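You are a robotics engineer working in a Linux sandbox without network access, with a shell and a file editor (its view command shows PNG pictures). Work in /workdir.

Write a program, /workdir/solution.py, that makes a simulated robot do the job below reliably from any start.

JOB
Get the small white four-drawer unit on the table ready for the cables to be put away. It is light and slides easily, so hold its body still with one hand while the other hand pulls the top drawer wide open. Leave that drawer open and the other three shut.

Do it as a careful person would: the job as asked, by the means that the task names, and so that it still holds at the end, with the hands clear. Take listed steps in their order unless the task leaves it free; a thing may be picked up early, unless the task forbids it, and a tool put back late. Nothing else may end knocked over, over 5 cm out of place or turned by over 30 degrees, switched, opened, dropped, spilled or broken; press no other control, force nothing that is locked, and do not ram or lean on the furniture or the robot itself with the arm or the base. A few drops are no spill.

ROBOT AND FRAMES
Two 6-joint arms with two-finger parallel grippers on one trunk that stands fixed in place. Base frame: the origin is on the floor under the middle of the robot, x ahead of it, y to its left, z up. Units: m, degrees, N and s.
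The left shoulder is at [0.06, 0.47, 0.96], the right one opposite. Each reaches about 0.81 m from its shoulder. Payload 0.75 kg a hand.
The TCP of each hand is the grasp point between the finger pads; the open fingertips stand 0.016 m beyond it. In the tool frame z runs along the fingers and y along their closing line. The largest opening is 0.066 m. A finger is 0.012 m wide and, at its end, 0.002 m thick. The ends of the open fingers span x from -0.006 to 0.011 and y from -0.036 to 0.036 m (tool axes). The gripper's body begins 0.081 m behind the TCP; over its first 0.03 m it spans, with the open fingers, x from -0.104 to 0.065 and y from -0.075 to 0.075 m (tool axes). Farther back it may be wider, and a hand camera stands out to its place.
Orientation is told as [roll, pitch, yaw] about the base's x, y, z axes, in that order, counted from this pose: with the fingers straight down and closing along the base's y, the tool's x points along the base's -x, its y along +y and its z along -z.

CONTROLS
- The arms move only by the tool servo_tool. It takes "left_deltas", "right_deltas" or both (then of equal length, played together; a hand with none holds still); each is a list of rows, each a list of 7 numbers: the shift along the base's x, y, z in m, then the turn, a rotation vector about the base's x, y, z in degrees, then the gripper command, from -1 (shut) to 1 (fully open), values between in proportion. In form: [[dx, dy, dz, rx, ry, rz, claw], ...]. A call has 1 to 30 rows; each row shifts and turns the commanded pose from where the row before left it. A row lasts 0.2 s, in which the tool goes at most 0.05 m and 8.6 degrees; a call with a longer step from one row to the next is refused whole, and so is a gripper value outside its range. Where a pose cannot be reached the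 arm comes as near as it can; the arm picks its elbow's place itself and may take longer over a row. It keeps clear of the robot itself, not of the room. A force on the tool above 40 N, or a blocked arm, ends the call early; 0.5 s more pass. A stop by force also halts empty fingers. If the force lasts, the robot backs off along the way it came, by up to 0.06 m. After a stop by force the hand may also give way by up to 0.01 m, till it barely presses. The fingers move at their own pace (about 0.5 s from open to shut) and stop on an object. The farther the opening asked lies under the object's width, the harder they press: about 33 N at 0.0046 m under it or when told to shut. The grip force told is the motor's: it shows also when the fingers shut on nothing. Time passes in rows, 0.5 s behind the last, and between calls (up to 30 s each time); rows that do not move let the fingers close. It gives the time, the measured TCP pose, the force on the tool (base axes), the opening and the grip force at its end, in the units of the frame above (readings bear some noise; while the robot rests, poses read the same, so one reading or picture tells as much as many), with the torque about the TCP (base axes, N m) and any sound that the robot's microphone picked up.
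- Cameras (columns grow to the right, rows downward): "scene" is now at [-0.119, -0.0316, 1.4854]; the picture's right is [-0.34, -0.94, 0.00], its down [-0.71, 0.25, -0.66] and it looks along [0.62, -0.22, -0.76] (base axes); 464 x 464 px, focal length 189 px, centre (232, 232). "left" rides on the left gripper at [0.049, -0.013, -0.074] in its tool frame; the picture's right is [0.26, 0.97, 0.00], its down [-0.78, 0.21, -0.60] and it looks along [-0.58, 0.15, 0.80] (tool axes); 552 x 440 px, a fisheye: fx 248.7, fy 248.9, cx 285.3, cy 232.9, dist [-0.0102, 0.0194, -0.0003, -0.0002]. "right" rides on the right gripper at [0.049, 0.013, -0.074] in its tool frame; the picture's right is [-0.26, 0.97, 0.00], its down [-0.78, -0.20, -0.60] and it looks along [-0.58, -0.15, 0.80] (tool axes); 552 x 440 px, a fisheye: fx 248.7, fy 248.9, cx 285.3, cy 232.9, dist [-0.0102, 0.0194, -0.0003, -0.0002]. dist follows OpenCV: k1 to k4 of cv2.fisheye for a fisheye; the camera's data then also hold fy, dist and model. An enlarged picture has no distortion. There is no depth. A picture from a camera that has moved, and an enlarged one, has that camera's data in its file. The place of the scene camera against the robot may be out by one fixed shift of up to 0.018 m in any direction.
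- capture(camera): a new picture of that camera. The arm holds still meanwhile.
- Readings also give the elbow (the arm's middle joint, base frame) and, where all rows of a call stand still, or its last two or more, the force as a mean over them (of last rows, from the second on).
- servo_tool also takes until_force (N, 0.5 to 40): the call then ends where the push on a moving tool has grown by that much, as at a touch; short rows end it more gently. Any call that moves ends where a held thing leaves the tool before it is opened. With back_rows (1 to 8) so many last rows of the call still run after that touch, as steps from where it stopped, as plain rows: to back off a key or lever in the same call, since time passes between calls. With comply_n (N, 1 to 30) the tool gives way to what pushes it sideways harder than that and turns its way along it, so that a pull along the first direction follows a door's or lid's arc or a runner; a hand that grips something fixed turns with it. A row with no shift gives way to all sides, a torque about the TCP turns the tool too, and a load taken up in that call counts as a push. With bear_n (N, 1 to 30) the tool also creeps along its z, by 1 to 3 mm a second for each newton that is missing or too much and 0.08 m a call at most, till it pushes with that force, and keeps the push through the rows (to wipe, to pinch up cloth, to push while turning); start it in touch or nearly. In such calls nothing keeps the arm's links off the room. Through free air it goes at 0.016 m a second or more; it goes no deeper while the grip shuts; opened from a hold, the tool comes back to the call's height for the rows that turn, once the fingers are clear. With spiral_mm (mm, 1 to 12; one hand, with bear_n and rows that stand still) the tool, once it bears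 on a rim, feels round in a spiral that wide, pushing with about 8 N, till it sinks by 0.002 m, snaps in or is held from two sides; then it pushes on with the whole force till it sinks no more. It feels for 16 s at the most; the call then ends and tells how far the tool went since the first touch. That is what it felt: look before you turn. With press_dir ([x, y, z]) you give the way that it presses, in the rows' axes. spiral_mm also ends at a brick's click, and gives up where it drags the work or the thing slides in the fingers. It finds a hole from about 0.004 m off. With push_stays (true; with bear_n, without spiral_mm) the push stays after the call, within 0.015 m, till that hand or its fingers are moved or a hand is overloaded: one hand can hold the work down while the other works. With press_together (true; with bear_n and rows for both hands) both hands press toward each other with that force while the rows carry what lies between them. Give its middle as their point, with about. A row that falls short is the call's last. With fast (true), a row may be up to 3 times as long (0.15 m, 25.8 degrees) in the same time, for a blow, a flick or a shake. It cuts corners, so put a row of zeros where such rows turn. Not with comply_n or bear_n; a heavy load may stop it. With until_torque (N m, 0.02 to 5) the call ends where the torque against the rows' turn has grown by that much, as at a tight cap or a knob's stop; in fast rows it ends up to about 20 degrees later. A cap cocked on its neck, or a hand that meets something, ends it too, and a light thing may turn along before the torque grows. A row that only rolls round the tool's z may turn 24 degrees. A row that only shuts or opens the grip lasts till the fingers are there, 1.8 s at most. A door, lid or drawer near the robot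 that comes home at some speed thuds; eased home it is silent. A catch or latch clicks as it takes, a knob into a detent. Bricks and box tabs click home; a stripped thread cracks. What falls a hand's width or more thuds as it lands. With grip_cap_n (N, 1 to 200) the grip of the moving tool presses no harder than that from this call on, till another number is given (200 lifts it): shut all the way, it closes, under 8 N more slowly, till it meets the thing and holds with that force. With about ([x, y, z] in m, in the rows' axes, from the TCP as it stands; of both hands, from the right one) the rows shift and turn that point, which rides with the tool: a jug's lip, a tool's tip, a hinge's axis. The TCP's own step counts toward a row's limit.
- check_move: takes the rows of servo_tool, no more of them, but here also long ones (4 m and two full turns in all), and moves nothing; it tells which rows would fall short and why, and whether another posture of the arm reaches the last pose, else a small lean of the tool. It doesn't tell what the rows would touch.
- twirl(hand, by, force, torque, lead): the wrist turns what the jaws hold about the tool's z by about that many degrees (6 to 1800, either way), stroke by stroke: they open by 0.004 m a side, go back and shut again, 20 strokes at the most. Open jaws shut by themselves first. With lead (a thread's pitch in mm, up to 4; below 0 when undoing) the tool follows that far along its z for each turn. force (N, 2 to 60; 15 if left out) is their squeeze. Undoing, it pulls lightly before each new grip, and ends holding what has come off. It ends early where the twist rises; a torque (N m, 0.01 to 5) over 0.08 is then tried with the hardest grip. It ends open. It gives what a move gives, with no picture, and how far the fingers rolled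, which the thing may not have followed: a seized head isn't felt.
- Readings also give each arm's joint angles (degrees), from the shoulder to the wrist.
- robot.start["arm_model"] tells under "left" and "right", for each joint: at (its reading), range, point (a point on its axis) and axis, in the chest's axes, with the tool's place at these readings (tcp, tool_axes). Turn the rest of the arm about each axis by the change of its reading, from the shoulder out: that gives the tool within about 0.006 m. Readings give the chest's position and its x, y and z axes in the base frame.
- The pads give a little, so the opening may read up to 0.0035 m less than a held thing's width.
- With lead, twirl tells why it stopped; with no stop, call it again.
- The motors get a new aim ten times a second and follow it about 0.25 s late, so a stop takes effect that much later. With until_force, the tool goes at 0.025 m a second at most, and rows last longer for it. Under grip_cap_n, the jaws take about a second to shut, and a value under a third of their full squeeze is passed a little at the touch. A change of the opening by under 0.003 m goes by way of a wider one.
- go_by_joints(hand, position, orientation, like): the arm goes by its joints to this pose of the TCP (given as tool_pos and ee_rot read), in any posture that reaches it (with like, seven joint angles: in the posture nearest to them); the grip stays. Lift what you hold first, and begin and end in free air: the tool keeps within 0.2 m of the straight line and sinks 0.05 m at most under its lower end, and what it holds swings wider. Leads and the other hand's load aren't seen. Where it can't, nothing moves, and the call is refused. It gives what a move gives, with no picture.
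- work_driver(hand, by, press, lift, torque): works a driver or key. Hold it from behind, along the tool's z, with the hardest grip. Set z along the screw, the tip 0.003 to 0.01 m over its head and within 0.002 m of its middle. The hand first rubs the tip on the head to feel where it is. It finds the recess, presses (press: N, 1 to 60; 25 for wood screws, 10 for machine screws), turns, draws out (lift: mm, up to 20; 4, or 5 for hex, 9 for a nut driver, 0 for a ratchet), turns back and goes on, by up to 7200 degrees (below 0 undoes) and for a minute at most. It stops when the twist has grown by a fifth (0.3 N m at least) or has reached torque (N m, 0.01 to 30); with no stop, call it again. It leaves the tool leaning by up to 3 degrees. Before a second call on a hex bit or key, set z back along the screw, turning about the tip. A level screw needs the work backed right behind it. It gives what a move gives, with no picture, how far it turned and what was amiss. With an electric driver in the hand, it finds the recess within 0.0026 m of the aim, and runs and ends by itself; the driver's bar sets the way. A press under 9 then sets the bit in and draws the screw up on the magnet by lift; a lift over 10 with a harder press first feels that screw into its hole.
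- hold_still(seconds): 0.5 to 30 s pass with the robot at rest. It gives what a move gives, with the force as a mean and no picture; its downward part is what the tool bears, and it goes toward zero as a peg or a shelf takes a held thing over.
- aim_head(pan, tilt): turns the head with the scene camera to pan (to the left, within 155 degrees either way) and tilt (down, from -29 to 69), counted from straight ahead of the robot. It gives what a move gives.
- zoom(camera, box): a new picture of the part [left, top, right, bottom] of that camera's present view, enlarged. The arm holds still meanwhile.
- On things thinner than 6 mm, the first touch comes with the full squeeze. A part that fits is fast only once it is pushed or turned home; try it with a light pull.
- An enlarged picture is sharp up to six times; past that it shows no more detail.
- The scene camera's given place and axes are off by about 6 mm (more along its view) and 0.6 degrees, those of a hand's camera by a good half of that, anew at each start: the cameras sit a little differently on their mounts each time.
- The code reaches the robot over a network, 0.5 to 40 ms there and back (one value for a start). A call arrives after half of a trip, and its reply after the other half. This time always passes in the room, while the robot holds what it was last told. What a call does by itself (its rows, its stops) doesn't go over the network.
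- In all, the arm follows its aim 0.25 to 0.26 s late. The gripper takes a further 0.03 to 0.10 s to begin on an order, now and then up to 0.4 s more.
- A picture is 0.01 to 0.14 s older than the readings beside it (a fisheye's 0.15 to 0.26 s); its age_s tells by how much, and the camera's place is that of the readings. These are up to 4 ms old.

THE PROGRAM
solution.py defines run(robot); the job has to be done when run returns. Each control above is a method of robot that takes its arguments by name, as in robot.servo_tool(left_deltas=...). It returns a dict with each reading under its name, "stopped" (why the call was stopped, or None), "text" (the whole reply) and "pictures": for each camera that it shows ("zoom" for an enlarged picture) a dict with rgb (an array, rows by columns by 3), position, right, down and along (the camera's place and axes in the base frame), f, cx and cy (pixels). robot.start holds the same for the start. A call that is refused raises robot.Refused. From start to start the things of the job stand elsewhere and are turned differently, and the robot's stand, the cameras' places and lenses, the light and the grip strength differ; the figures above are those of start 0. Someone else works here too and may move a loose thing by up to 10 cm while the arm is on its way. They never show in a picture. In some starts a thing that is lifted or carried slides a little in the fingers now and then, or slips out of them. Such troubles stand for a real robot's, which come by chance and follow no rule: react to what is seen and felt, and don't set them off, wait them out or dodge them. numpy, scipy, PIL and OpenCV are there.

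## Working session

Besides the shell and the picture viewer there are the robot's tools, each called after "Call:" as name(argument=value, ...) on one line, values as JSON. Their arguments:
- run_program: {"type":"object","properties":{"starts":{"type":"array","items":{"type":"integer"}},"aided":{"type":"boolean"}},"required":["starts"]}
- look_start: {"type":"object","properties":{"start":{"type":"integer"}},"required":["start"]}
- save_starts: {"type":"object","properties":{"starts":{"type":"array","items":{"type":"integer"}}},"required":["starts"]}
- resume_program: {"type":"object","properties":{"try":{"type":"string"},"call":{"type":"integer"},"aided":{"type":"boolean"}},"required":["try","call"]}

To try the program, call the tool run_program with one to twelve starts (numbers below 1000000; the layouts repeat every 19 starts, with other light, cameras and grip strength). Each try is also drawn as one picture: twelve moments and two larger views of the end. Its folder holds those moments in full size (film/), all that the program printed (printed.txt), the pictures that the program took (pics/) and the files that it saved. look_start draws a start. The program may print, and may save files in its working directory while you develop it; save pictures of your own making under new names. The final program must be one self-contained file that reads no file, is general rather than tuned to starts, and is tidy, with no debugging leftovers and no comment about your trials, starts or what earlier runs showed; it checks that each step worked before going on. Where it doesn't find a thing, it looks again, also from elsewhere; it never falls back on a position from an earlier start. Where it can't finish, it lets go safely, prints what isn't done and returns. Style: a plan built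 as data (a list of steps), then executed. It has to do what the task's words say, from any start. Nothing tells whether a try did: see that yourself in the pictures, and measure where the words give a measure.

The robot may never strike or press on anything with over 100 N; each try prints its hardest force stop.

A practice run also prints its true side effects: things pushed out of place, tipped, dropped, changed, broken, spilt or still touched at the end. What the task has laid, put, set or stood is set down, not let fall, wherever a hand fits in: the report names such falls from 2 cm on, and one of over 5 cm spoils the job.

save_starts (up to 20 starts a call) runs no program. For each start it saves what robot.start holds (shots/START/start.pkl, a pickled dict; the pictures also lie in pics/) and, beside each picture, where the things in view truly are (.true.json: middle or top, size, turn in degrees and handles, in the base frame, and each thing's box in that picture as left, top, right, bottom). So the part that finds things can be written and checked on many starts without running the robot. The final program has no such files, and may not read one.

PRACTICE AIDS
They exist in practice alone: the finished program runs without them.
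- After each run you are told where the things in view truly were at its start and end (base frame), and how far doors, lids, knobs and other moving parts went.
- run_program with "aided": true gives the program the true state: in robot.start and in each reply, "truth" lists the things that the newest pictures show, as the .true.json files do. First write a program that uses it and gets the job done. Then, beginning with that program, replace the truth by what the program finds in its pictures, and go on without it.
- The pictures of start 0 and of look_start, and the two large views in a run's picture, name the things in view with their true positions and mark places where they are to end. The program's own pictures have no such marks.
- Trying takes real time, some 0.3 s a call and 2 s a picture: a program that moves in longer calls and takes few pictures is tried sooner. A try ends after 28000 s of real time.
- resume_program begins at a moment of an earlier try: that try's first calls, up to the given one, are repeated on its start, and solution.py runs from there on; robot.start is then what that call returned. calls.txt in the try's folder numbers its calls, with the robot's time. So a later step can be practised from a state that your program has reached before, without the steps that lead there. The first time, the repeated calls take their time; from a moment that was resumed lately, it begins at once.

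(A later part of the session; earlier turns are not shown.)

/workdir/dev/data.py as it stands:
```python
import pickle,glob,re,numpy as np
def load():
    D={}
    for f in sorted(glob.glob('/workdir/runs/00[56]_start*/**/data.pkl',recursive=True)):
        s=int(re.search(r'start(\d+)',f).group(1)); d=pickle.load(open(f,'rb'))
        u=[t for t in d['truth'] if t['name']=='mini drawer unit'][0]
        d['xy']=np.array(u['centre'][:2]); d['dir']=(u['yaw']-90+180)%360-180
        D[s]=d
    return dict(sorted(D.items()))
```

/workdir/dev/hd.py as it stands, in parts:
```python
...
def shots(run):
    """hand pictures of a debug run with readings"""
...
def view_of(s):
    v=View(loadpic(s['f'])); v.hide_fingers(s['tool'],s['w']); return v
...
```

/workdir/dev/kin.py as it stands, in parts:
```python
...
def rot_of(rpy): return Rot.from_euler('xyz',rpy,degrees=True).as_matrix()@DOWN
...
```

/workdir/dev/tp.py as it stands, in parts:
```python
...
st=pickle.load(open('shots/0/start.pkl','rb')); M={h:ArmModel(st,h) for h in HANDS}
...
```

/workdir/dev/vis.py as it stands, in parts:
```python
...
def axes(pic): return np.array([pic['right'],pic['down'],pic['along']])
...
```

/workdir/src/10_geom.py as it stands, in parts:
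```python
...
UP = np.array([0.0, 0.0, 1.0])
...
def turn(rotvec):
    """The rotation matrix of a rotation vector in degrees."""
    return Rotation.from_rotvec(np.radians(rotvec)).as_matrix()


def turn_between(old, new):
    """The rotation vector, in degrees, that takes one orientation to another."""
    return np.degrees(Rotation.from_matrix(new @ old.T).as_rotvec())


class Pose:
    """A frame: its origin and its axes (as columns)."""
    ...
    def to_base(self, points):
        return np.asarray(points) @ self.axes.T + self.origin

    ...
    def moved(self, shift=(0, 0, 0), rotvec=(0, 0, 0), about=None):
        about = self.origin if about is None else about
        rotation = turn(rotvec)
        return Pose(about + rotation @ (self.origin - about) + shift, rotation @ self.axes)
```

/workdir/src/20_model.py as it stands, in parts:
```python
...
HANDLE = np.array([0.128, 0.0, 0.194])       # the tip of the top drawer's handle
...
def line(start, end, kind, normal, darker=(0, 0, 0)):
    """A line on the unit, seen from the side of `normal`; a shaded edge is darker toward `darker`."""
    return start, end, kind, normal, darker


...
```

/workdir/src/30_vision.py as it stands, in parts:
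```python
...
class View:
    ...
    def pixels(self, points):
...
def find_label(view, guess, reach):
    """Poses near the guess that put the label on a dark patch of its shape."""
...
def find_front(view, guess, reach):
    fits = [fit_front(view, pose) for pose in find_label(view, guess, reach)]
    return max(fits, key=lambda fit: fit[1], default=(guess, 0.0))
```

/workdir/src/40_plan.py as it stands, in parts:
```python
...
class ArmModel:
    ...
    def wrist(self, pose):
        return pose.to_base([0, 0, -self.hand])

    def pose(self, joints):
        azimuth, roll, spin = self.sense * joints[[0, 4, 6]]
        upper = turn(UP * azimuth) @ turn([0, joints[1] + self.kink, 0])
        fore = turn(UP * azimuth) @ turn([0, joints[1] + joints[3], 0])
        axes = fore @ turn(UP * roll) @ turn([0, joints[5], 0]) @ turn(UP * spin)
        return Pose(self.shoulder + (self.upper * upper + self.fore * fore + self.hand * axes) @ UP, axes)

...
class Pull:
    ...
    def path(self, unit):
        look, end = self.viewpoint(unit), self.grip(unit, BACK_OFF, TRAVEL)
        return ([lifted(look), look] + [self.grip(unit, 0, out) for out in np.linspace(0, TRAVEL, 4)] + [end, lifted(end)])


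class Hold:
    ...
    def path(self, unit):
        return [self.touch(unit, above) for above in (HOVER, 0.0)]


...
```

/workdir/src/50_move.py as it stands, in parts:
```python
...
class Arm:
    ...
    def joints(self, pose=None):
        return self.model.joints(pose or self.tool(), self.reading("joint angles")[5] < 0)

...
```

```bash
cd /workdir && cat dev/lg.py && cat dev/tp.py && cat dev/hd.py && python3 dev/lg.py runs/011_start24 && ls runs runs/011_start24 runs/011_start24/pics
```

```text
import sys,pickle,glob,numpy as np
np.set_printoptions(precision=1,suppress=True,linewidth=220)
f=glob.glob(f'/workdir/runs/{sys.argv[1]}/**/log.pkl',recursive=True)[0]
log=pickle.load(open(f,'rb')); a=int(sys.argv[2]) if len(sys.argv)>2 else 0; b=int(sys.argv[3]) if len(sys.argv)>3 else 999
last={}
for i,(n,kw,r) in enumerate(log,1):
    hs=[h for h in ('left','right') if h+'_deltas' in kw or kw.get('hand')==h]
    if a<=i<=b:
        if not hs: print(i,n)
        for h in hs:
            d=np.sum(kw[h+'_deltas'],0) if h+'_deltas' in kw else np.zeros(7)
            p=np.array(r[h+'_tool_pos']); q=np.array(r[h+'_joint angles'])[[0,1,3,4,5,6]]
            lp,lq=last.get(h,(p,q))
            print(i,n[:5],h[0],'cmd',d[:3]*1e3,d[3:6],'got',(p-lp)*1e3,'dq',q-lq,'F',r[h+'_force'],'w',r[h+'_grip_width'],r['stopped'] or '')
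    for h in ('left','right'):
        if h+'_tool_pos' in r: last[h]=(np.array(r[h+'_tool_pos']),np.array(r[h+'_joint angles'])[[0,1,3,4,5,6]])
import sys,time,pickle; sys.path.insert(0,'dev')
for f in ['10_geom','20_model','30_vision','40_plan']: exec(open(f'src/{f}.py').read())
import kin
np.set_printoptions(precision=0,suppress=True,linewidth=200)
L=[(.348,-.06,-75),(.409,.028,-87),(.499,.042,161),(.491,.012,166),(.459,-.013,-51),(.629,.032,-125),(.369,.09,-43),(.453,.012,73),(.435,.033,82),(.574,.029,-67),(.343,-.08,78),(.464,.004,159),(.335,.005,76),(.413,-.065,-121),(.541,.004,86),(.569,-.001,157),(.404,.057,179),(.406,-.16,105),(.529,.028,177)]
st=pickle.load(open('shots/0/start.pkl','rb')); M={h:ArmModel(st,h) for h in HANDS}
if __name__=='__main__':
  for i,(x,y,d) in enumerate(L):
    u=Pose([x,y,.75],turn(UP*d)); t=time.time(); w=best_ways(M,u); t=time.time()-t
    wb=best_ways(M,u.moved(rotvec=UP*180))
    if not w: print(i,'none'); continue
    p,h=w; m=M[p.hand]; P=p.path(u); q=m.joints(P[2],p.flipped)
    a,R,_,_=kin.Kin(st,p.hand).fk(q); assert np.abs(a-P[2].origin).max()<.002 and np.abs(R-P[2].axes).max()<.01
    print(i,p.hand,p.swing,p.roll,p.flipped,'%.2f'%m.strain(P,p.flipped),m.joints(P[0],p.flipped),q,m.joints(P[-2],p.flipped),'| hold',h.spot,h.lean,'%.2f'%M[h.hand].strain(h.path(u),False),'back ok' if wb else '','%.1f'%t)
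import sys,time,glob,re,os,json; sys.path.insert(0,'dev')
from tv import *
from vis import loadpic
from tp import L
from kin import rot_of
def shots(run):
    """hand pictures of a debug run with readings"""
    log=pickle.load(open(glob.glob(f'runs/{run}/**/log.pkl',recursive=True)[0],'rb'))
    s=int(re.search(r'start(\d+)',run).group(1)); x,y,d=L[s%19]; unit=Pose([x,y,.75],turn(UP*d))
    out=[]; now={}; k={'left':1,'right':1}
    for i,(n,kw,r) in enumerate(log,1):
        now.update(r)
        if n=='capture' and kw['camera']!='scene':
            h=kw['camera']; f=sorted(glob.glob(f'runs/{run}/pics/*_{h}.png'))[k[h]][:-4]; k[h]+=1
            tool=Pose(now[h+'_tool_pos'],rot_of(now[h+'_ee_rot'])); out.append(dict(f=f,hand=h,tool=tool,w=now[h+'_grip_width'],unit=unit,call=i))
    return out
def view_of(s):
    v=View(loadpic(s['f'])); v.hide_fingers(s['tool'],s['w']); return v
if __name__=='__main__':
    ims=[]
    for run in sys.argv[1:]:
        for s in shots(run)[1:5]:
            v=view_of(s); u,q=find_front(v,s['unit'],0.03)
            print(s['f'],(u.to_base(HANDLE)-s['unit'].to_base(HANDLE))@s['unit'].axes*1000,turn_between(s['unit'].axes,u.axes)@s['unit'].axes,'%.2f'%q)
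            im=draw(v,FRONT,u,1.5); cv2.circle(im,tuple((v.pixels(u.to_base(HANDLE))*1.5).astype(int)),3,(255,0,255),-1)
            ims.append(im[:520,160:760])
    cv2.imwrite('dev/m.png',np.vstack([np.hstack(ims[i:i+4]) for i in range(0,len(ims),4)]))Traceback (most recent call last):
  File "/workdir/dev/lg.py", line 3, in <module>
    f=glob.glob(f'/workdir/runs/{sys.argv[1]}/**/log.pkl',recursive=True)[0]
      ~~~~~~~~~~~~~~~~~~~~~~~~~~~~~~~~~~~~~~~~~~~~~~~~~~~~~~~~~~~~~~~~~~~^^^
IndexError: list index out of range
```

```bash
cd /workdir && python3 dev/tp.py
```

```text
0 right -10 -1 False 0.12 [ -7.   5.   0. 103.  86. 102. 161.] [ 13.  27.   0. 122.  97.  86. 121.] [-17.  32.   0. 110.  72. 103. 126.] | hold (-0.02, 0) 30 0.02 back ok 0.3
1 right 0 1 False 0.00 [  5.   6.   0. 101.  91.  88. -18.] [ 24.  34.   0. 107. 107.  77. -53.] [ -5.  31.   0. 113.  83.  95. -54.] | hold (-0.04, 0) 15 0.09 back ok 0.3
2 left -5 -1 True 0.01 [ 88. -16.   0. 126.  80. -66.  22.] [ 66.  25.   0. 126.  46. -69.  70.] [104.  17.   0. 145.  80. -87.  73.] | hold (0, 0.03) 40 0.19  0.4
3 left -15 -1 True 0.03 [ 90. -10.   0. 120.  79. -63.  23.] [ 68.  27.   0. 122.  44. -66.  69.] [103.  19.   0. 139.  75. -84.  69.] | hold (0, 0) 40 0.19  0.3
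4 right -50 -1 True 0.01 [  5.  33.   0.  60. -89. -74.  -4.] [ 19.  40.   0.  94. -68. -69. -48.] [ -2.  49.   0.  75. -85. -82. -34.] | hold (-0.04, 0) 30 0.03 back ok 0.4
5 right 0 -1 False 0.00 [ 23.  -3.   0. 113. 118.  38. 146.] [ 32.  38.   0.  98. 149.  50. 111.] [ 14.  20.   0. 139. 137.  74. 105.] | hold (-0.02, -0.03) 48 0.32  0.2
6 right -45 -1 True 0.08 [ 19.  36.   0.  56. -90. -73.  -2.] [ 33.  43.   0.  87. -69. -67. -45.] [ 12.  51.   0.  72. -85. -82. -33.] | hold (-0.02, 0) 15 0.00 back ok 0.2
7 left 25 1 True 0.07 [  1.  16.   0.  88. -88. -82. -14.] [ 18.  35.   0. 105. -69. -73. -53.] [ -8.  37.   0. 100. -90. -90. -47.] | hold (-0.04, 0) 30 0.02 back ok 0.2
8 left 0 -1 False 0.02 [ -3.  18.   0.  84.  88. 101. -13.] [ 14.  38.   0.  98.  94.  86. -46.] [-11.  41.   0.  92.  77. 104. -44.] | hold (-0.04, 0) 30 0.07 back ok 0.4
9 right -45 -1 True 0.14 [  7.  38.   0.  53. -90. -61.  -0.] [ 22.  48.   0.  76. -62. -55. -44.] [  0.  49.   0.  75. -77. -72. -36.] | hold (-0.04, 0) 40 0.13 back ok 0.3
10 left 0 -1 False 0.00 [ 14.   9.   0.  97.  91.  88. -17.] [ 32.  36.   0. 103. 105.  77. -51.] [  4.  33.   0. 109.  84.  95. -52.] | hold (-0.02, 0) 15 0.00 back ok 0.2
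11 left -10 -1 True 0.00 [ 93. -15.   0. 125.  79. -64.  23.] [ 70.  25.   0. 126.  43. -68.  71.] [108.  17.   0. 144.  77. -86.  72.] | hold (-0.02, 0) 40 0.03  0.3
12 left 0 -1 False 0.05 [  2.   9.   0.  98.  87. 101. -17.] [ 22.  31.   0. 112.  96.  86. -54.] [ -7.  34.   0. 106.  73. 104. -52.] | hold (-0.04, 0) 15 0.00 back ok 0.2
13 right 20 1 False 0.14 [ -7. -30.   0. 137.  91.  86. -17.] [ 19.  20.   0. 138. 118.  79. -71.] [-28.  14.   0. 155.  73.  93. -79.] | hold (-0.02, 0) 40 0.05 back ok 0.3
14 left 0 -1 False 0.09 [ 0. 34.  0. 59. 90. 94. -3.] [ 15.  51.   0.  71.  96.  81. -32.] [ -7.  51.   0.  71.  84. 100. -32.] | hold (-0.06, 0) 40 0.04 back ok 0.3
15 left 0 -1 True 0.00 [ 74.  -8.   0. 119.  74. -54.  26.] [ 59.  32.   0. 110.  42. -60.  66.] [ 86.  19.   0. 140.  64. -81.  71.] | hold (0.03, 0.03) 40 0.27  0.2
16 left -35 -1 True 0.27 [106. -10.   0. 120.  83. -71.  22.] [ 80.  21.   0. 135.  46. -73.  73.] [120.  21.   0. 135.  84. -87.  66.] | hold (0, 0) 40 0.03  0.2
17 left 0 -1 False 0.00 [ 38.  -9.   0. 120. 115.  41. -32.] [ 49.  33.   0. 108. 148.  56. -71.] [ 28.  17.   0. 145. 132.  78. -76.] | hold (-0.02, 0) 0 0.01 back ok 0.2
18 left -25 -1 True 0.12 [ 85.  -3.   0. 113.  77. -59.  24.] [ 64.  29.   0. 117.  41. -63.  68.] [ 97.  23.   0. 132.  70. -81.  66.] | hold (0.03, 0.03) 40 0.13  0.2
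```

```bash
cd /workdir && python3 dev/lg.py 011_start24; ls runs runs/011_start24 runs/011_start24/pics; python3 dev/lg.py 009_start5 | grep ' l '
```

```text
1 servo l cmd [ -55.5 -238.5   77.8] [ 1.3 -3.2 -0.1] got [0. 0. 0.] dq [0. 0. 0. 0. 0. 0.] F [2.2, -0.7, -10.1] w 0.0657 
2 servo r cmd [ -24.4 -303.    96.5] [ 0.7 -1.7 -0. ] got [ -21.5 -302.3   95.5] dq [-46.6 -31.5  16.9   0.6  14.  -46.3] F [2.0, 0.6, -7.8] w 0.0657 
3 aim_head
4 capture
5 zoom
6 capture
7 zoom
8 servo r cmd [0. 0. 0.] [0. 0. 0.] got [-0.2 -0.3  1.8] dq [ 0.  -0.2 -0.2  0.   0.   0. ] F [3.8, 1.5, -0.6] w 0.0657 
9 go_by r cmd [0. 0. 0.] [0. 0. 0.] got [168.7 283.5  10.7] dq [ 22.   17.1  19.8 122.2 -72.2 136.9] F [1.7, -1.4, 6.0] w 0.0657 
10 servo r cmd [  -2.7   -0.2 -209. ] [ 0.7 -0.7 -0. ] got [  -3.7   -0.6 -210.4] dq [  0.4  27.1  14.   26.7  31.2 -37.5] F [1.0, -0.8, 6.0] w 0.0657 
11 hold_still
12 capture
13 servo l cmd [ 335.1 -392.4  -97. ] [-14.9 -43.6 -34.3] got [ 333.2 -389.8 -107.4] dq [ 30.3  71.3 -69.3   0.7 -47.   -4.9] F [-25.1, 18.8, -9.5] w 0.0 
14 servo l cmd [-2.3  1.1 37.4] [-2.  -2.9 -0.2] got [-1.1 -0.7 39.7] dq [ 0.1  0.1 -6.1  0.2  2.3 -0.4] F [-18.1, 13.6, -6.5] w 0.0 
15 hold_still
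16 capture
17 servo l cmd [  3.9   4.5 -64.5] [1.1 1.3 0.8] got [  4.    0.8 -81.4] dq [ -0.1  -4.4  22.9  -0.8 -15.8   0.6] F [-11.9, 8.4, -5.7] w 0.0 stopped in row 5 (left hand): the force on the tool passed its limit at 40 N (the readings are from after the stop); the commanded pose is now the measured one
18 servo r cmd [-20.6 -27.4  11.7] [ 0.3 -1.2 -0.2] got [-18.7 -26.    3.9] dq [-2.9 -3.5  6.2 -2.5  2.9 -0.3] F [11.2, 4.4, -9.5] w 0.0657 
19 servo r cmd [ -1.9  -0.9 220.2] [ 0.3 -1.  -0. ] got [  1.5  -0.8 216.5] dq [  0.  -30.1 -14.5 -25.5 -32.6  38.9] F [2.4, -0.2, -8.3] w 0.0657 
20 go_by r cmd [0. 0. 0.] [0. 0. 0.] got [-143.7 -254.5  -36.1] dq [ -18.7   -9.7  -23.1 -121.5   69.1 -137.6] F [2.0, 1.5, -6.2] w 0.0657 
21 servo l cmd [-4.2  1.7 66.3] [-0.4 -0.3 -0.3] got [-0.9 -0.3 39.7] dq [  0.    9.3 -26.5   0.4  19.2  -0.5] F [3.3, -2.3, -5.2] w 0.0 
22 servo l cmd [-2.2  0.2 21.3] [-1.2 -1.8  0.2] got [-0.4 -0.2 26.8] dq [ 0.1 -1.7 -0.4  0.  -1.   0. ] F [4.3, -2.8, -4.3] w 0.0 
23 servo l cmd [-336.5  389.8   62.6] [15.1 47.4 33.3] got [-336.   390.    89.8] dq [-30.8 -75.3  79.3   0.2  43.1   4.9] F [12.5, -2.1, 8.5] w 0.0 
24 capture
25 zoom
runs:
002_start1
003_start3
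004_start1
005_start0
005_start1
005_start10
005_start11
005_start2
005_start3
005_start4
005_start5
005_start6
005_start7
005_start8
005_start9
006_start12
006_start13
006_start14
006_start15
006_start16
006_start17
006_start18
006_start19
006_start27
007_start20
008_start1
009_start1
009_start16
009_start4
009_start5
010_start1
010_start13
010_start16
010_start3
010_start4
010_start7
011_start21
011_start22
011_start23
011_start24
011_start25
011_start26
011_start28
011_start32
011_start35
011_start36

runs/011_start24:
calls.txt
film
film.png
log.pkl
pics
printed.txt
solution.py

runs/011_start24/pics:
000_left.json
000_left.png
000_right.json
000_right.png
000_scene.json
000_scene.png
005_scene.json
005_scene.png
006_zoom.json
006_zoom.png
007_scene.json
007_scene.png
008_zoom.json
008_zoom.png
014_right.json
014_right.png
019_right.json
019_right.png
030_scene.json
030_scene.png
031_zoom.json
031_zoom.png
1 servo l cmd [-27.  314.6  89.8] [-0.5 -0.4  0.1] got [0. 0. 0.] dq [0. 0. 0. 0. 0. 0.] F [2.4, -0.7, -10.1] w 0.066 
12 servo l cmd [ 324.  -396.7  -89.3] [-14.5 -47.4 -33.9] got [ 319.1 -391.9  -94.6] dq [ 32.2  63.8 -57.7  -1.1 -55.   -4.6] F [-27.4, 20.0, -10.3] w 0.0 
13 servo l cmd [  4.9  -4.8 -39.7] [ 0.1  0.2 -0.1] got [  5.6  -6.1 -33.5] dq [ 0.1  1.2  4.4  0.  -6.1 -0.3] F [6.1, -3.6, 7.9] w 0.0 
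14 servo l cmd [0. 0. 0.] [0. 0. 0.] got [  2.7  -2.7 -14. ] dq [ 0.  -0.9  5.7  0.  -7.4 -0.1] F [20.9, -15.1, 18.4] w 0.0 
42 servo l cmd [-3.1  4.1 53. ] [2.5 3.6 0.4] got [-7.   6.1 16.3] dq [  0.    5.1 -16.8  -0.1  20.3   0.4] F [-29.6, 20.9, -8.3] w 0.0 
43 servo l cmd [ 3.9 -2.  36.7] [-2.4 -3.3  0.1] got [ 6.  -4.1 30.3] dq [ 0.   2.9 -9.9  0.   3.8  0. ] F [9.8, -6.7, 4.7] w 0.0 
45 servo l cmd [-329.1  400.4   99. ] [14.8 45.1 34.3] got [-323.   399.9  116.6] dq [-31.6 -71.2  68.3  -0.1  48.2   4.6] F [13.6, -1.5, 8.9] w 0.0 
```

```bash
cd /workdir && cat > dev/t1.py <<'E'
import sys,glob,pickle; sys.path.insert(0,'dev')
from tp import *
m=M['left']; print(m.upper,m.fore,m.hand,m.kink,m.low,m.high)
for e in (15,20,25,30,35,40,45,50,60,70):
    q=np.array([0,40,0,e,0,60,0.]); print(e,'%.3f'%(m.upper+m.fore-np.linalg.norm(m.wrist(m.pose(q))-m.shoulder)))
rows=[]
for f in sorted(glob.glob('runs/01[01]*/log.pkl')+glob.glob('runs/009*/log.pkl')):
    log=pickle.load(open(f,'rb'))
    for i,(n,kw,r) in enumerate(log):
        if 'bear_n' in kw:
            h='left' if 'left_deltas' in kw else 'right'
            prev=[x for x in log[:i] if h+'_deltas' in x[1]][-2:]
            print(f[5:17],h,'elbow',[p[2][h+'_joint angles'][3] for p in prev],r[h+'_joint angles'][3],'F',[round(np.linalg.norm(p[2][h+'_force'])) for p in prev],r[h+'_force'],'z',[p[2][h+'_tool_pos'][2] for p in prev],r[h+'_tool_pos'][2], 'slide',((np.array(r[h+'_tool_pos'])-prev[-1][2][h+'_tool_pos'])*1000)[:2], r.get(h+'_still pressing with'))
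E
python3 dev/t1.py
```

```text
0.3058988231425548 0.30001103313045 0.19971987883032577 11.212069387132626 [-175. -104.    0.    2. -175. -105. -175.] [175.  70.   0. 178. 175. 126. 175.]
15 0.000
20 0.002
25 0.004
30 0.008
35 0.013
40 0.019
45 0.026
50 0.034
60 0.054
70 0.078
009_start1/l left elbow [61.4, 67.3] 72.8 F [24, 8] [8.7, -10.7, 21.8] z [1.0541, 1.021] 0.9959 slide [ 1. -2.] 12
009_start16/ right elbow [64.6, 68.8] 72.5 F [20, 5] [4.8, 8.8, 16.5] z [1.0519, 1.0157] 0.9969 slide [3. 3.] 12
009_start4/l left elbow [68.9, 73.3] 78.9 F [21, 9] [7.2, -7.8, 16.8] z [1.0508, 1.0185] 0.9895 slide [ 2. -3.] 12
009_start5/l left elbow [36.3, 40.7] 46.4 F [35, 11] [20.9, -15.1, 18.4] z [1.0474, 1.0139] 0.9999 slide [ 3. -3.] 12
010_start1/l left elbow [73.6, 80.2] 86.2 F [20, 15] [5.2, -7.5, 18.1] z [1.0534, 1.0178] 0.9967 slide [ 2. -1.] 12
010_start13/ left elbow [68.9, 69.5] 76.6 F [21, 18] [6.4, -8.7, 17.0] z [1.0056, 1.0128] 1.0004 slide [-1. -1.] 12
010_start16/ right elbow [66.5, 66.1] 74.8 F [22, 8] [6.7, 10.1, 15.2] z [1.0061, 1.0159] 0.9966 slide [2. 1.] 12
010_start3/l right elbow [59.9, 60.1] 69.1 F [30, 10] [10.5, 10.6, 17.0] z [1.0114, 1.015] 0.996 slide [ 1. -1.] 12
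010_start4/l left elbow [71.5, 71.9] 80.6 F [23, 19] [6.7, -7.8, 16.9] z [1.0108, 1.0175] 0.9894 slide [-0. -1.] 12
010_start7/l right elbow [77.9, 77.7] 85.0 F [22, 9] [6.9, 7.8, 17.4] z [1.0092, 1.018] 0.9969 slide [3. 2.] 12
011_start21/ right elbow [59.2, 67.0] 74.2 F [22, 19] [7.9, 8.6, 17.0] z [1.0504, 1.009] 0.992 slide [1. 0.] 12
011_start22/ right elbow [61.6, 68.9] 75.7 F [22, 22] [11.3, 10.6, 17.9] z [1.0499, 1.0103] 0.996 slide [2. 0.] 12
011_start23/ left elbow [65.1, 73.0] 80.9 F [22, 22] [8.1, -9.0, 18.3] z [1.054, 1.0133] 0.9896 slide [ 1. -2.] 12
011_start25/ left elbow [79.5, 87.8] 93.0 F [16, 16] [3.2, -5.6, 17.3] z [1.0586, 1.0146] 0.9981 slide [0. 1.] 12
011_start26/ right elbow [61.6, 69.4] 76.7 F [13, 22] [3.3, 3.3, 15.7] z [1.0545, 1.0141] 0.9968 slide [1. 1.] 12
011_start28/ left elbow [61.8, 62.2] 70.9 F [30, 9] [9.8, -5.5, 16.7] z [0.9993, 1.0143] 0.9963 slide [0. 0.] 12
011_start32/ left elbow [62.3, 70.5] 76.1 F [15, 20] [7.4, -9.1, 17.0] z [1.0519, 1.0085] 1.0006 slide [-0. -2.] 12
011_start35/ right elbow [58.1, 65.4] 72.7 F [21, 19] [6.4, 9.8, 16.7] z [1.0534, 1.0141] 0.9968 slide [1. 0.] 12
011_start36/ right elbow [80.1, 87.6] 94.0 F [18, 17] [6.0, 5.2, 19.4] z [1.0563, 1.0171] 0.9924 slide [0. 0.] 12
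```

```bash
cd /workdir && cat runs/011_start24/printed.txt; cat > dev/t2.py <<'E'
import sys,glob,pickle; sys.path.insert(0,'dev')
from tp import *
from kin import rot_of
np.set_printoptions(precision=3,suppress=True,linewidth=200)
m=M['left']
for run,idx in (('011_start24',(13,14,17,21)),('009_start5',(12,13,14))):
  log=pickle.load(open(f'runs/{run}/log.pkl','rb'))
  for i in idx:
    r=log[i-1][2]; p=Pose(r['left_tool_pos'],rot_of(r['left_ee_rot']))
    print(i,r['left_tool_pos'],r['left_ee_rot'],r['left_joint angles'],m.joints(p,False).round(1),r['chest position'],'%.3f'%np.linalg.norm(m.wrist(p)-m.shoulder))
E
python3 dev/t2.py; python3 - <<'E'
import pickle,glob
for s in range(0,20):
    try: st=pickle.load(open(f'/workdir/shots/{s}/start.pkl','rb'))
    except: continue
    print(s,st['chest position'],st['chest axes'][0])
E
```

```text
unit [0.627 0.044] -126.3 0.68 right 0 -1 (-0.02, -0.03) 48
1.00 0.93 SETBACK the left hand was stopped: stopped in row 5 (left hand): the force on the tool passed its limit at 40 N (the readings are from after the stop); the commanded pose is now the measured one
13 [0.6313, 0.0606, 1.0395] [-0.1, -45.6, -35.4] [35.6, 50.5, 0.0, 25.1, -0.1, 58.8, 0.2] [35.7 50.5  0.  25.2 -0.1 58.7  0.2] [0.0001, 0.0001, 0.9598] 0.601
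14 [0.6302, 0.0599, 1.0792] [0.0, -49.4, -35.8] [35.7, 50.6, 0.0, 19.0, 0.1, 61.1, -0.2] [35.7 50.4  0.  19.4  0.1 60.8 -0.1] [0.0001, 0.0001, 0.9598] 0.604
17 [0.6344, 0.0606, 1.0007] [0.5, -46.9, -35.6] [35.6, 47.0, 0.0, 39.9, -0.6, 46.2, 0.4] [35.6 46.9  0.  40.1 -0.7 46.1  0.5] [0.0001, 0.0001, 0.9598] 0.587
21 [0.6336, 0.0598, 1.041] [0.3, -45.1, -35.8] [35.6, 56.3, 0.0, 13.2, -0.2, 65.4, -0.1] [35.6 54.   0.  17.8 -0.2 63.1 -0. ] [0.0001, 0.0001, 0.9598] 0.606
12 [0.6219, 0.0568, 1.0474] [0.0, -48.2, -36.3] [36.4, 44.5, 0.0, 36.3, 0.0, 51.1, 0.0] [36.3 44.3  0.  36.6 -0.  50.9  0.1] [0.0002, 0.0, 0.96] 0.591
13 [0.6275, 0.0507, 1.0139] [0.3, -48.6, -36.9] [36.5, 45.7, 0.0, 40.7, 0.0, 45.0, -0.3] [36.5 45.7  0.  40.7  0.  45.  -0.3] [0.0002, 0.0, 0.96] 0.586
14 [0.6302, 0.048, 0.9999] [0.3, -51.3, -37.0] [36.5, 44.8, 0.0, 46.4, 0.0, 37.6, -0.4] [36.5 44.7  0.  46.5  0.2 37.5 -0.5] [-0.0001, 0.0, 0.96] 0.577
0 [0.0002, 0.0, 0.9599] [1.0, -0.0002, 0.0]
1 [0.0001, 0.0001, 0.9599] [1.0, 0.0, 0.0]
2 [-0.0, 0.0, 0.96] [1.0, -0.0002, 0.0]
3 [-0.0, 0.0001, 0.96] [1.0, 0.0, 0.0]
4 [0.0001, -0.0, 0.9602] [1.0, 0.0, 0.0]
5 [0.0002, 0.0, 0.96] [1.0, 0.0, 0.0]
6 [-0.0001, 0.0, 0.9599] [1.0, -0.0002, 0.0]
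7 [-0.0, -0.0, 0.9599] [1.0, 0.0, 0.0]
8 [-0.0, 0.0001, 0.9601] [1.0, -0.0002, 0.0]
9 [0.0, 0.0002, 0.9598] [1.0, 0.0, 0.0]
10 [0.0001, -0.0001, 0.96] [1.0, 0.0, 0.0]
11 [0.0002, 0.0001, 0.96] [1.0, 0.0, 0.0]
12 [0.0001, 0.0001, 0.9603] [1.0, -0.0002, 0.0]
13 [0.0002, -0.0, 0.96] [1.0, 0.0, 0.0]
14 [0.0, 0.0002, 0.9599] [1.0, -0.0002, 0.0]
15 [0.0003, -0.0, 0.96] [1.0, 0.0, 0.0]
16 [0.0001, -0.0, 0.9599] [1.0, -0.0002, 0.0]
17 [-0.0, 0.0001, 0.9602] [1.0, 0.0, 0.0]
18 [0.0, -0.0, 0.9599] [1.0, 0.0, 0.0]
```

```bash
cd /workdir && cat dev/tv.py | head -40; cat > dev/t3.py <<'E'
import sys,glob,pickle,re; sys.path.insert(0,'dev')
from hd import *
np.set_printoptions(precision=0,suppress=True,linewidth=200)
for f in sorted(glob.glob('runs/01[01]*/log.pkl')):
    run=f.split('/')[1]; S=shots(run); s=S[0]; u=s['unit']
    t=open(f'runs/{run}/printed.txt').read(); m=re.search(r'unit \[\s*(\S+)\s+(\S+?)\s*\] (\S+)',t)
    sc=Pose([float(m[1]),float(m[2]),.75],turn(UP*float(m[3])))
    v=view_of(s); fr,q=find_front(v,sc,0.051)
    print(run,'scene',(sc.origin-u.origin)*1e3,'%.1f'%turn_between(u.axes,sc.axes)[2],'hand',(fr.to_base(HANDLE)-u.to_base(HANDLE))*1e3,turn_between(u.axes,fr.axes),'%.2f'%q)
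E
python3 dev/t3.py
```

```text
import sys,time; sys.path.insert(0,'dev')
for f in ['10_geom','20_model','30_vision']: exec(open(f'src/{f}.py').read())
from data import *
np.set_printoptions(precision=1,suppress=True,linewidth=200)
def draw(view,lines,unit,sc=2):
    im=cv2.resize(np.clip(view.picture['rgb'][:,:,::-1]*1.4,0,255).astype(np.uint8),None,fx=sc,fy=sc,interpolation=cv2.INTER_CUBIC)
    seen=view.shows(lines,unit); _,o,st=view.measure(lines,unit,0.003)
    for a,b,s,oo,ss in zip(view.pixels(unit.to_base(lines.start)),view.pixels(unit.to_base(lines.end)),seen,o,st):
        if s: cv2.line(im,tuple(((a*0.8+b*0.2)*sc*16-8).astype(int)),tuple(((a*0.2+b*0.8)*sc*16-8).astype(int)),(0,255,0) if abs(oo)<0.0015 and ss>0.04 else (0,0,255),1,cv2.LINE_AA,4)
    return im
def head(u): return np.degrees(np.arctan2(u.axes[1,0],u.axes[0,0]))
if __name__=='__main__':
    D=load(); F={}
    for s,d in D.items():
        t=time.time(); v=View(d['wide']); C=top_candidates(v); t1=time.time()-t
        R=[fit_body(v,c) for c in C]; q=np.array([r[1] for r in R]); i=q.argmax(); u=R[i][0]
        other=max([r[1] for r in R if np.linalg.norm(v.pixels(r[0].to_base(UP*.2))-v.pixels(u.to_base(UP*.2)))>2]+[0])
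        vn=View(d['near']); u2,q2=settle_body(vn,u)
        if abs((head(u2)-d['dir']+180)%360-180)>90: u2=u2.moved(rotvec=u2.axes[:,2]*180)
        F[s]=u2
        print(s,'rank',i,'q %.2f other %.2f near %.2f'%(q[i],other,q2),(u2.origin-np.r_[d['xy'],.75])*1000,'dyaw %.1f'%((head(u2)-d['dir']+180)%360-180),'ev %.2f %.2f'%(front_evidence(vn,u2),front_evidence(vn,u2.moved(rotvec=u2.axes[:,2]*180))),'t %.1f %.1f'%(t1,time.time()-t))
    pickle.dump({s:(u.origin,u.axes) for s,u in F.items()},open('dev/F.pkl','wb'))
    cv2.imwrite('dev/m.png',np.vstack([np.hstack([draw(View(D[s]['near']),BODY,F[s],1.4) for s in r]) for r in ([1,4,5],[16,17,9])]))

    st={}
    for s,u in F.items():
        v=View(D[s]['near']); ac,o,g=v.measure(BODY,u,0.004); seen=v.shows(BODY,u)
        for i in np.nonzero(seen)[0]:
            dr=np.abs(normed(BODY.end[i]-BODY.start[i])); key=(int(BODY.kind[i]),)+tuple(np.round(np.abs(BODY.middle[i])*(1-dr),4).tolist())
            st.setdefault(key,[]).append((o[i]*np.sign(ac[i]@(u.axes@(UP if dr[2]<.5 else BODY.middle[i]*[1,0,0]))),g[i]))
    for t,v in st.items():
        v=np.array(v); print(t,len(v),'off %.2f'%(np.median(v[:,0])*1000),'str %.3f'%np.median(v[:,1]),'ok %.2f'%np.mean((np.abs(v[:,0])<.0015)&(v[:,1]>.04)))
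010_start1 scene [ -7. -14.   0.] 0.1 hand [-3.  3. 10.] [-1.  1. -1.] 0.88
010_start13 scene [13. -1.  0.] -0.2 hand [-4.  1.  4.] [-1. -0. -0.] 0.98
010_start16 scene [-11.  10.   0.] 0.0 hand [-3.  2. -1.] [-2.  1. -0.] 0.83
010_start3 scene [-25.  -7.   0.] -0.7 hand [-2.  0. -8.] [-2. -1. -2.] 0.98
010_start4 scene [ 3. -7.  0.] 0.3 hand [-11.   2. -11.] [ 0. -0.  0.] 0.87
010_start7 scene [-2. 23.  0.] 0.7 hand [-17.   0.   5.] [-3. -2. -1.] 0.88
011_start21 scene [ 14. -23.   0.] -2.5 hand [  1. -13.  -1.] [-0. -1. -3.] 0.78
011_start22 scene [21. -8.  0.] -0.2 hand [-3.  7. -8.] [-2. -1. -2.] 0.96
011_start23 scene [-2.  7.  0.] 0.1 hand [-17.   6.  -7.] [ 0. -1.  1.] 0.94
011_start24 scene [-2. 12.  0.] -1.3 hand [ 19. -11.   2.] [ 0.  1. -4.] 1.00
011_start25 scene [ -1. -17.   0.] -0.9 hand [-15.   1. -21.] [-3. -0. -1.] 0.90
011_start26 scene [9. 1. 0.] 0.1 hand [-12.   2.   1.] [-1. -3. -3.] 0.96
011_start28 scene [ 12. -15.   0.] -0.2 hand [17. -9. 17.] [ 0. -0. -1.] 0.96
011_start32 scene [ 8. -3.  0.] 0.2 hand [-3.  8.  5.] [-2. -0.  0.] 0.92
011_start35 scene [-7. -4.  0.] 0.8 hand [-6. -3.  2.] [-1.  1.  0.] 0.75
011_start36 scene [4. 4. 0.] 0.1 hand [-2. -1. 20.] [-3.  2. -1.] 0.79
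```

```bash
cd /workdir && python3 - <<'E'
import sys; sys.path.insert(0,'dev')
from hd import *
ims=[]
for run in ['011_start21','011_start23','011_start25','011_start26','011_start28','011_start36']:
    S=shots(run); ims.append(cv2.imread(S[-1]['f']+'.png'))
cv2.imwrite('dev/m.png',np.vstack([np.hstack(ims[:3]),np.hstack(ims[3:])]))
ims=[]
for run in ['011_start21','011_start22','011_start23','011_start25','011_start26','011_start28','011_start32','011_start36']:
    ims.append(cv2.resize(cv2.imread(sorted(glob.glob(f'runs/{run}/pics/*zoom.png'))[-1]),(420,420)))
cv2.imwrite('dev/m2.png',np.vstack([np.hstack(ims[:4]),np.hstack(ims[4:])]))
E
```

```text
(no output)
```

View /workdir/dev/m.png

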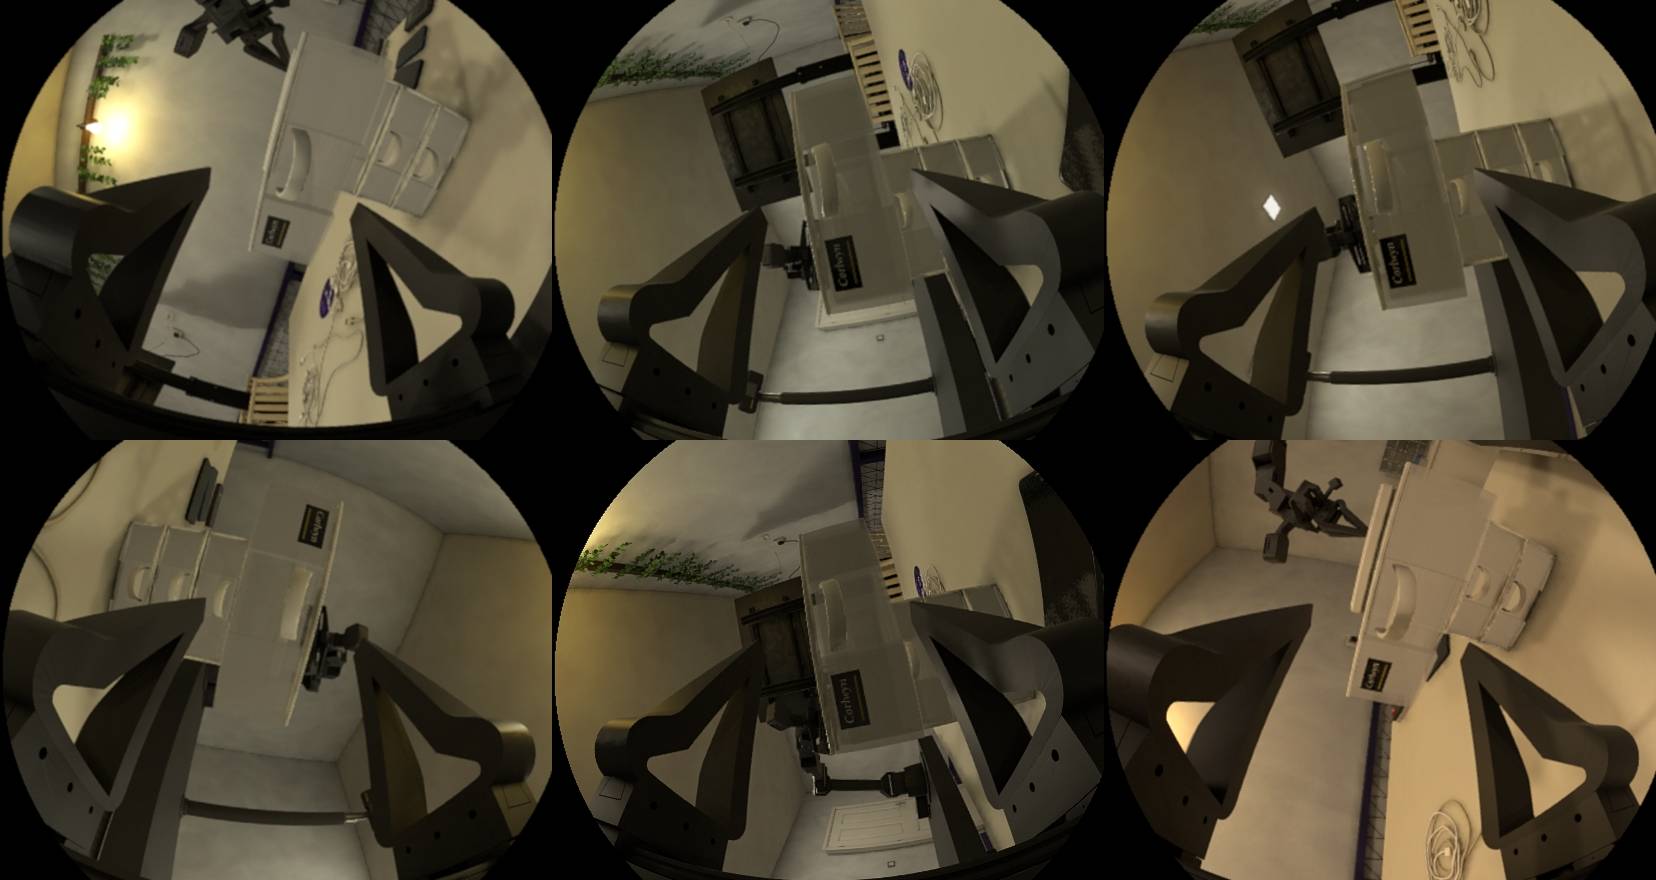

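View /workdir/dev/m2.png

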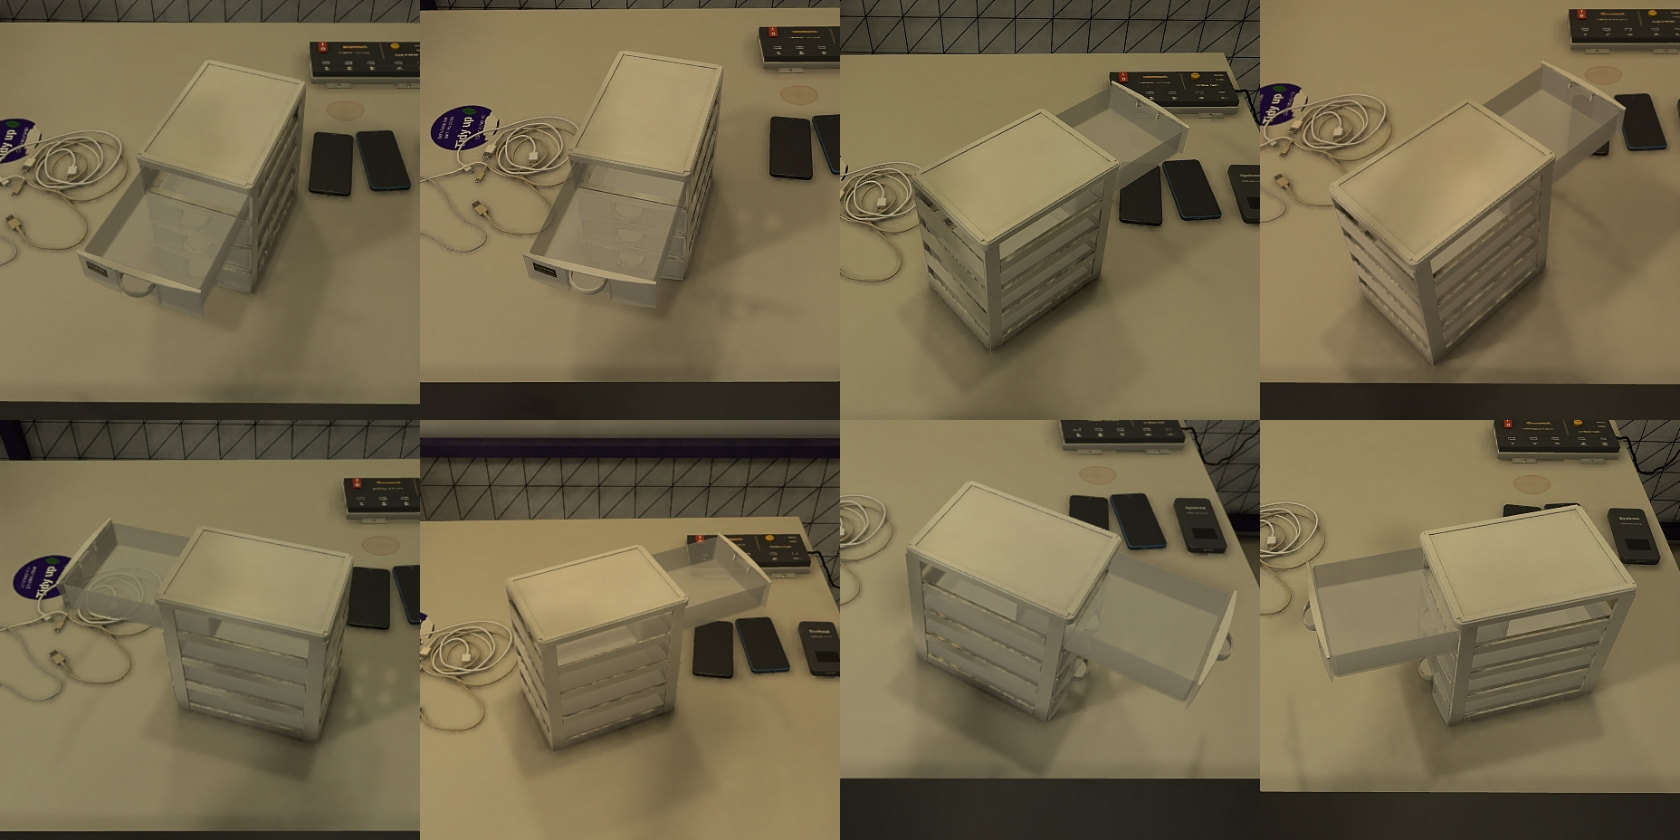

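```bash
cd /workdir && python3 - <<'E'
import sys; sys.path.insert(0,'dev')
from hd import *
ims=[]
def rect(v,u):
    ys,zs=np.meshgrid(np.arange(-.095,.095,.00025),np.arange(.24,.15,-.00025))
    uv=v.pixels(u.to_base(np.dstack([0*ys+.112,ys,zs])))-0.5
    im=cv2.remap(v.picture['rgb'][:,:,::-1].copy(),uv[...,0].astype(np.float32),uv[...,1].astype(np.float32),cv2.INTER_CUBIC)
    im=np.clip((im/np.percentile(im,97))*255,0,255).astype(np.uint8)
    for z in np.arange(.15,.24,.01): cv2.putText(im,'%d'%round(z*1000),(0,int((.24-z)/.00025)+4),0,.35,(0,0,255)); cv2.line(im,(26,int((.24-z)/.00025)),(40,int((.24-z)/.00025)),(0,0,255))
    for y in np.arange(-.08,.09,.01): cv2.line(im,(int((y+.095)/.00025),0),(int((y+.095)/.00025),10),(0,0,255))
    return im
for run in ['011_start21','011_start23','011_start26','011_start36']:
    S=shots(run); s=S[4]; v=view_of(s); u=s['unit']
    u,q=find_front(view_of(S[0]),u,0.04)
    for s in S[1:5]: v=view_of(s); u,q=find_front(v,u,0.021)
    a=rect(v,u); v=view_of(S[-1]); u2=find_label(v,u.moved(.145*u.axes[:,0]),0.021)[0]
    ims.append(np.hstack([a,rect(v,u2)]))
cv2.imwrite('dev/m.png',np.vstack(ims))
E
```

```text
(no output)
```

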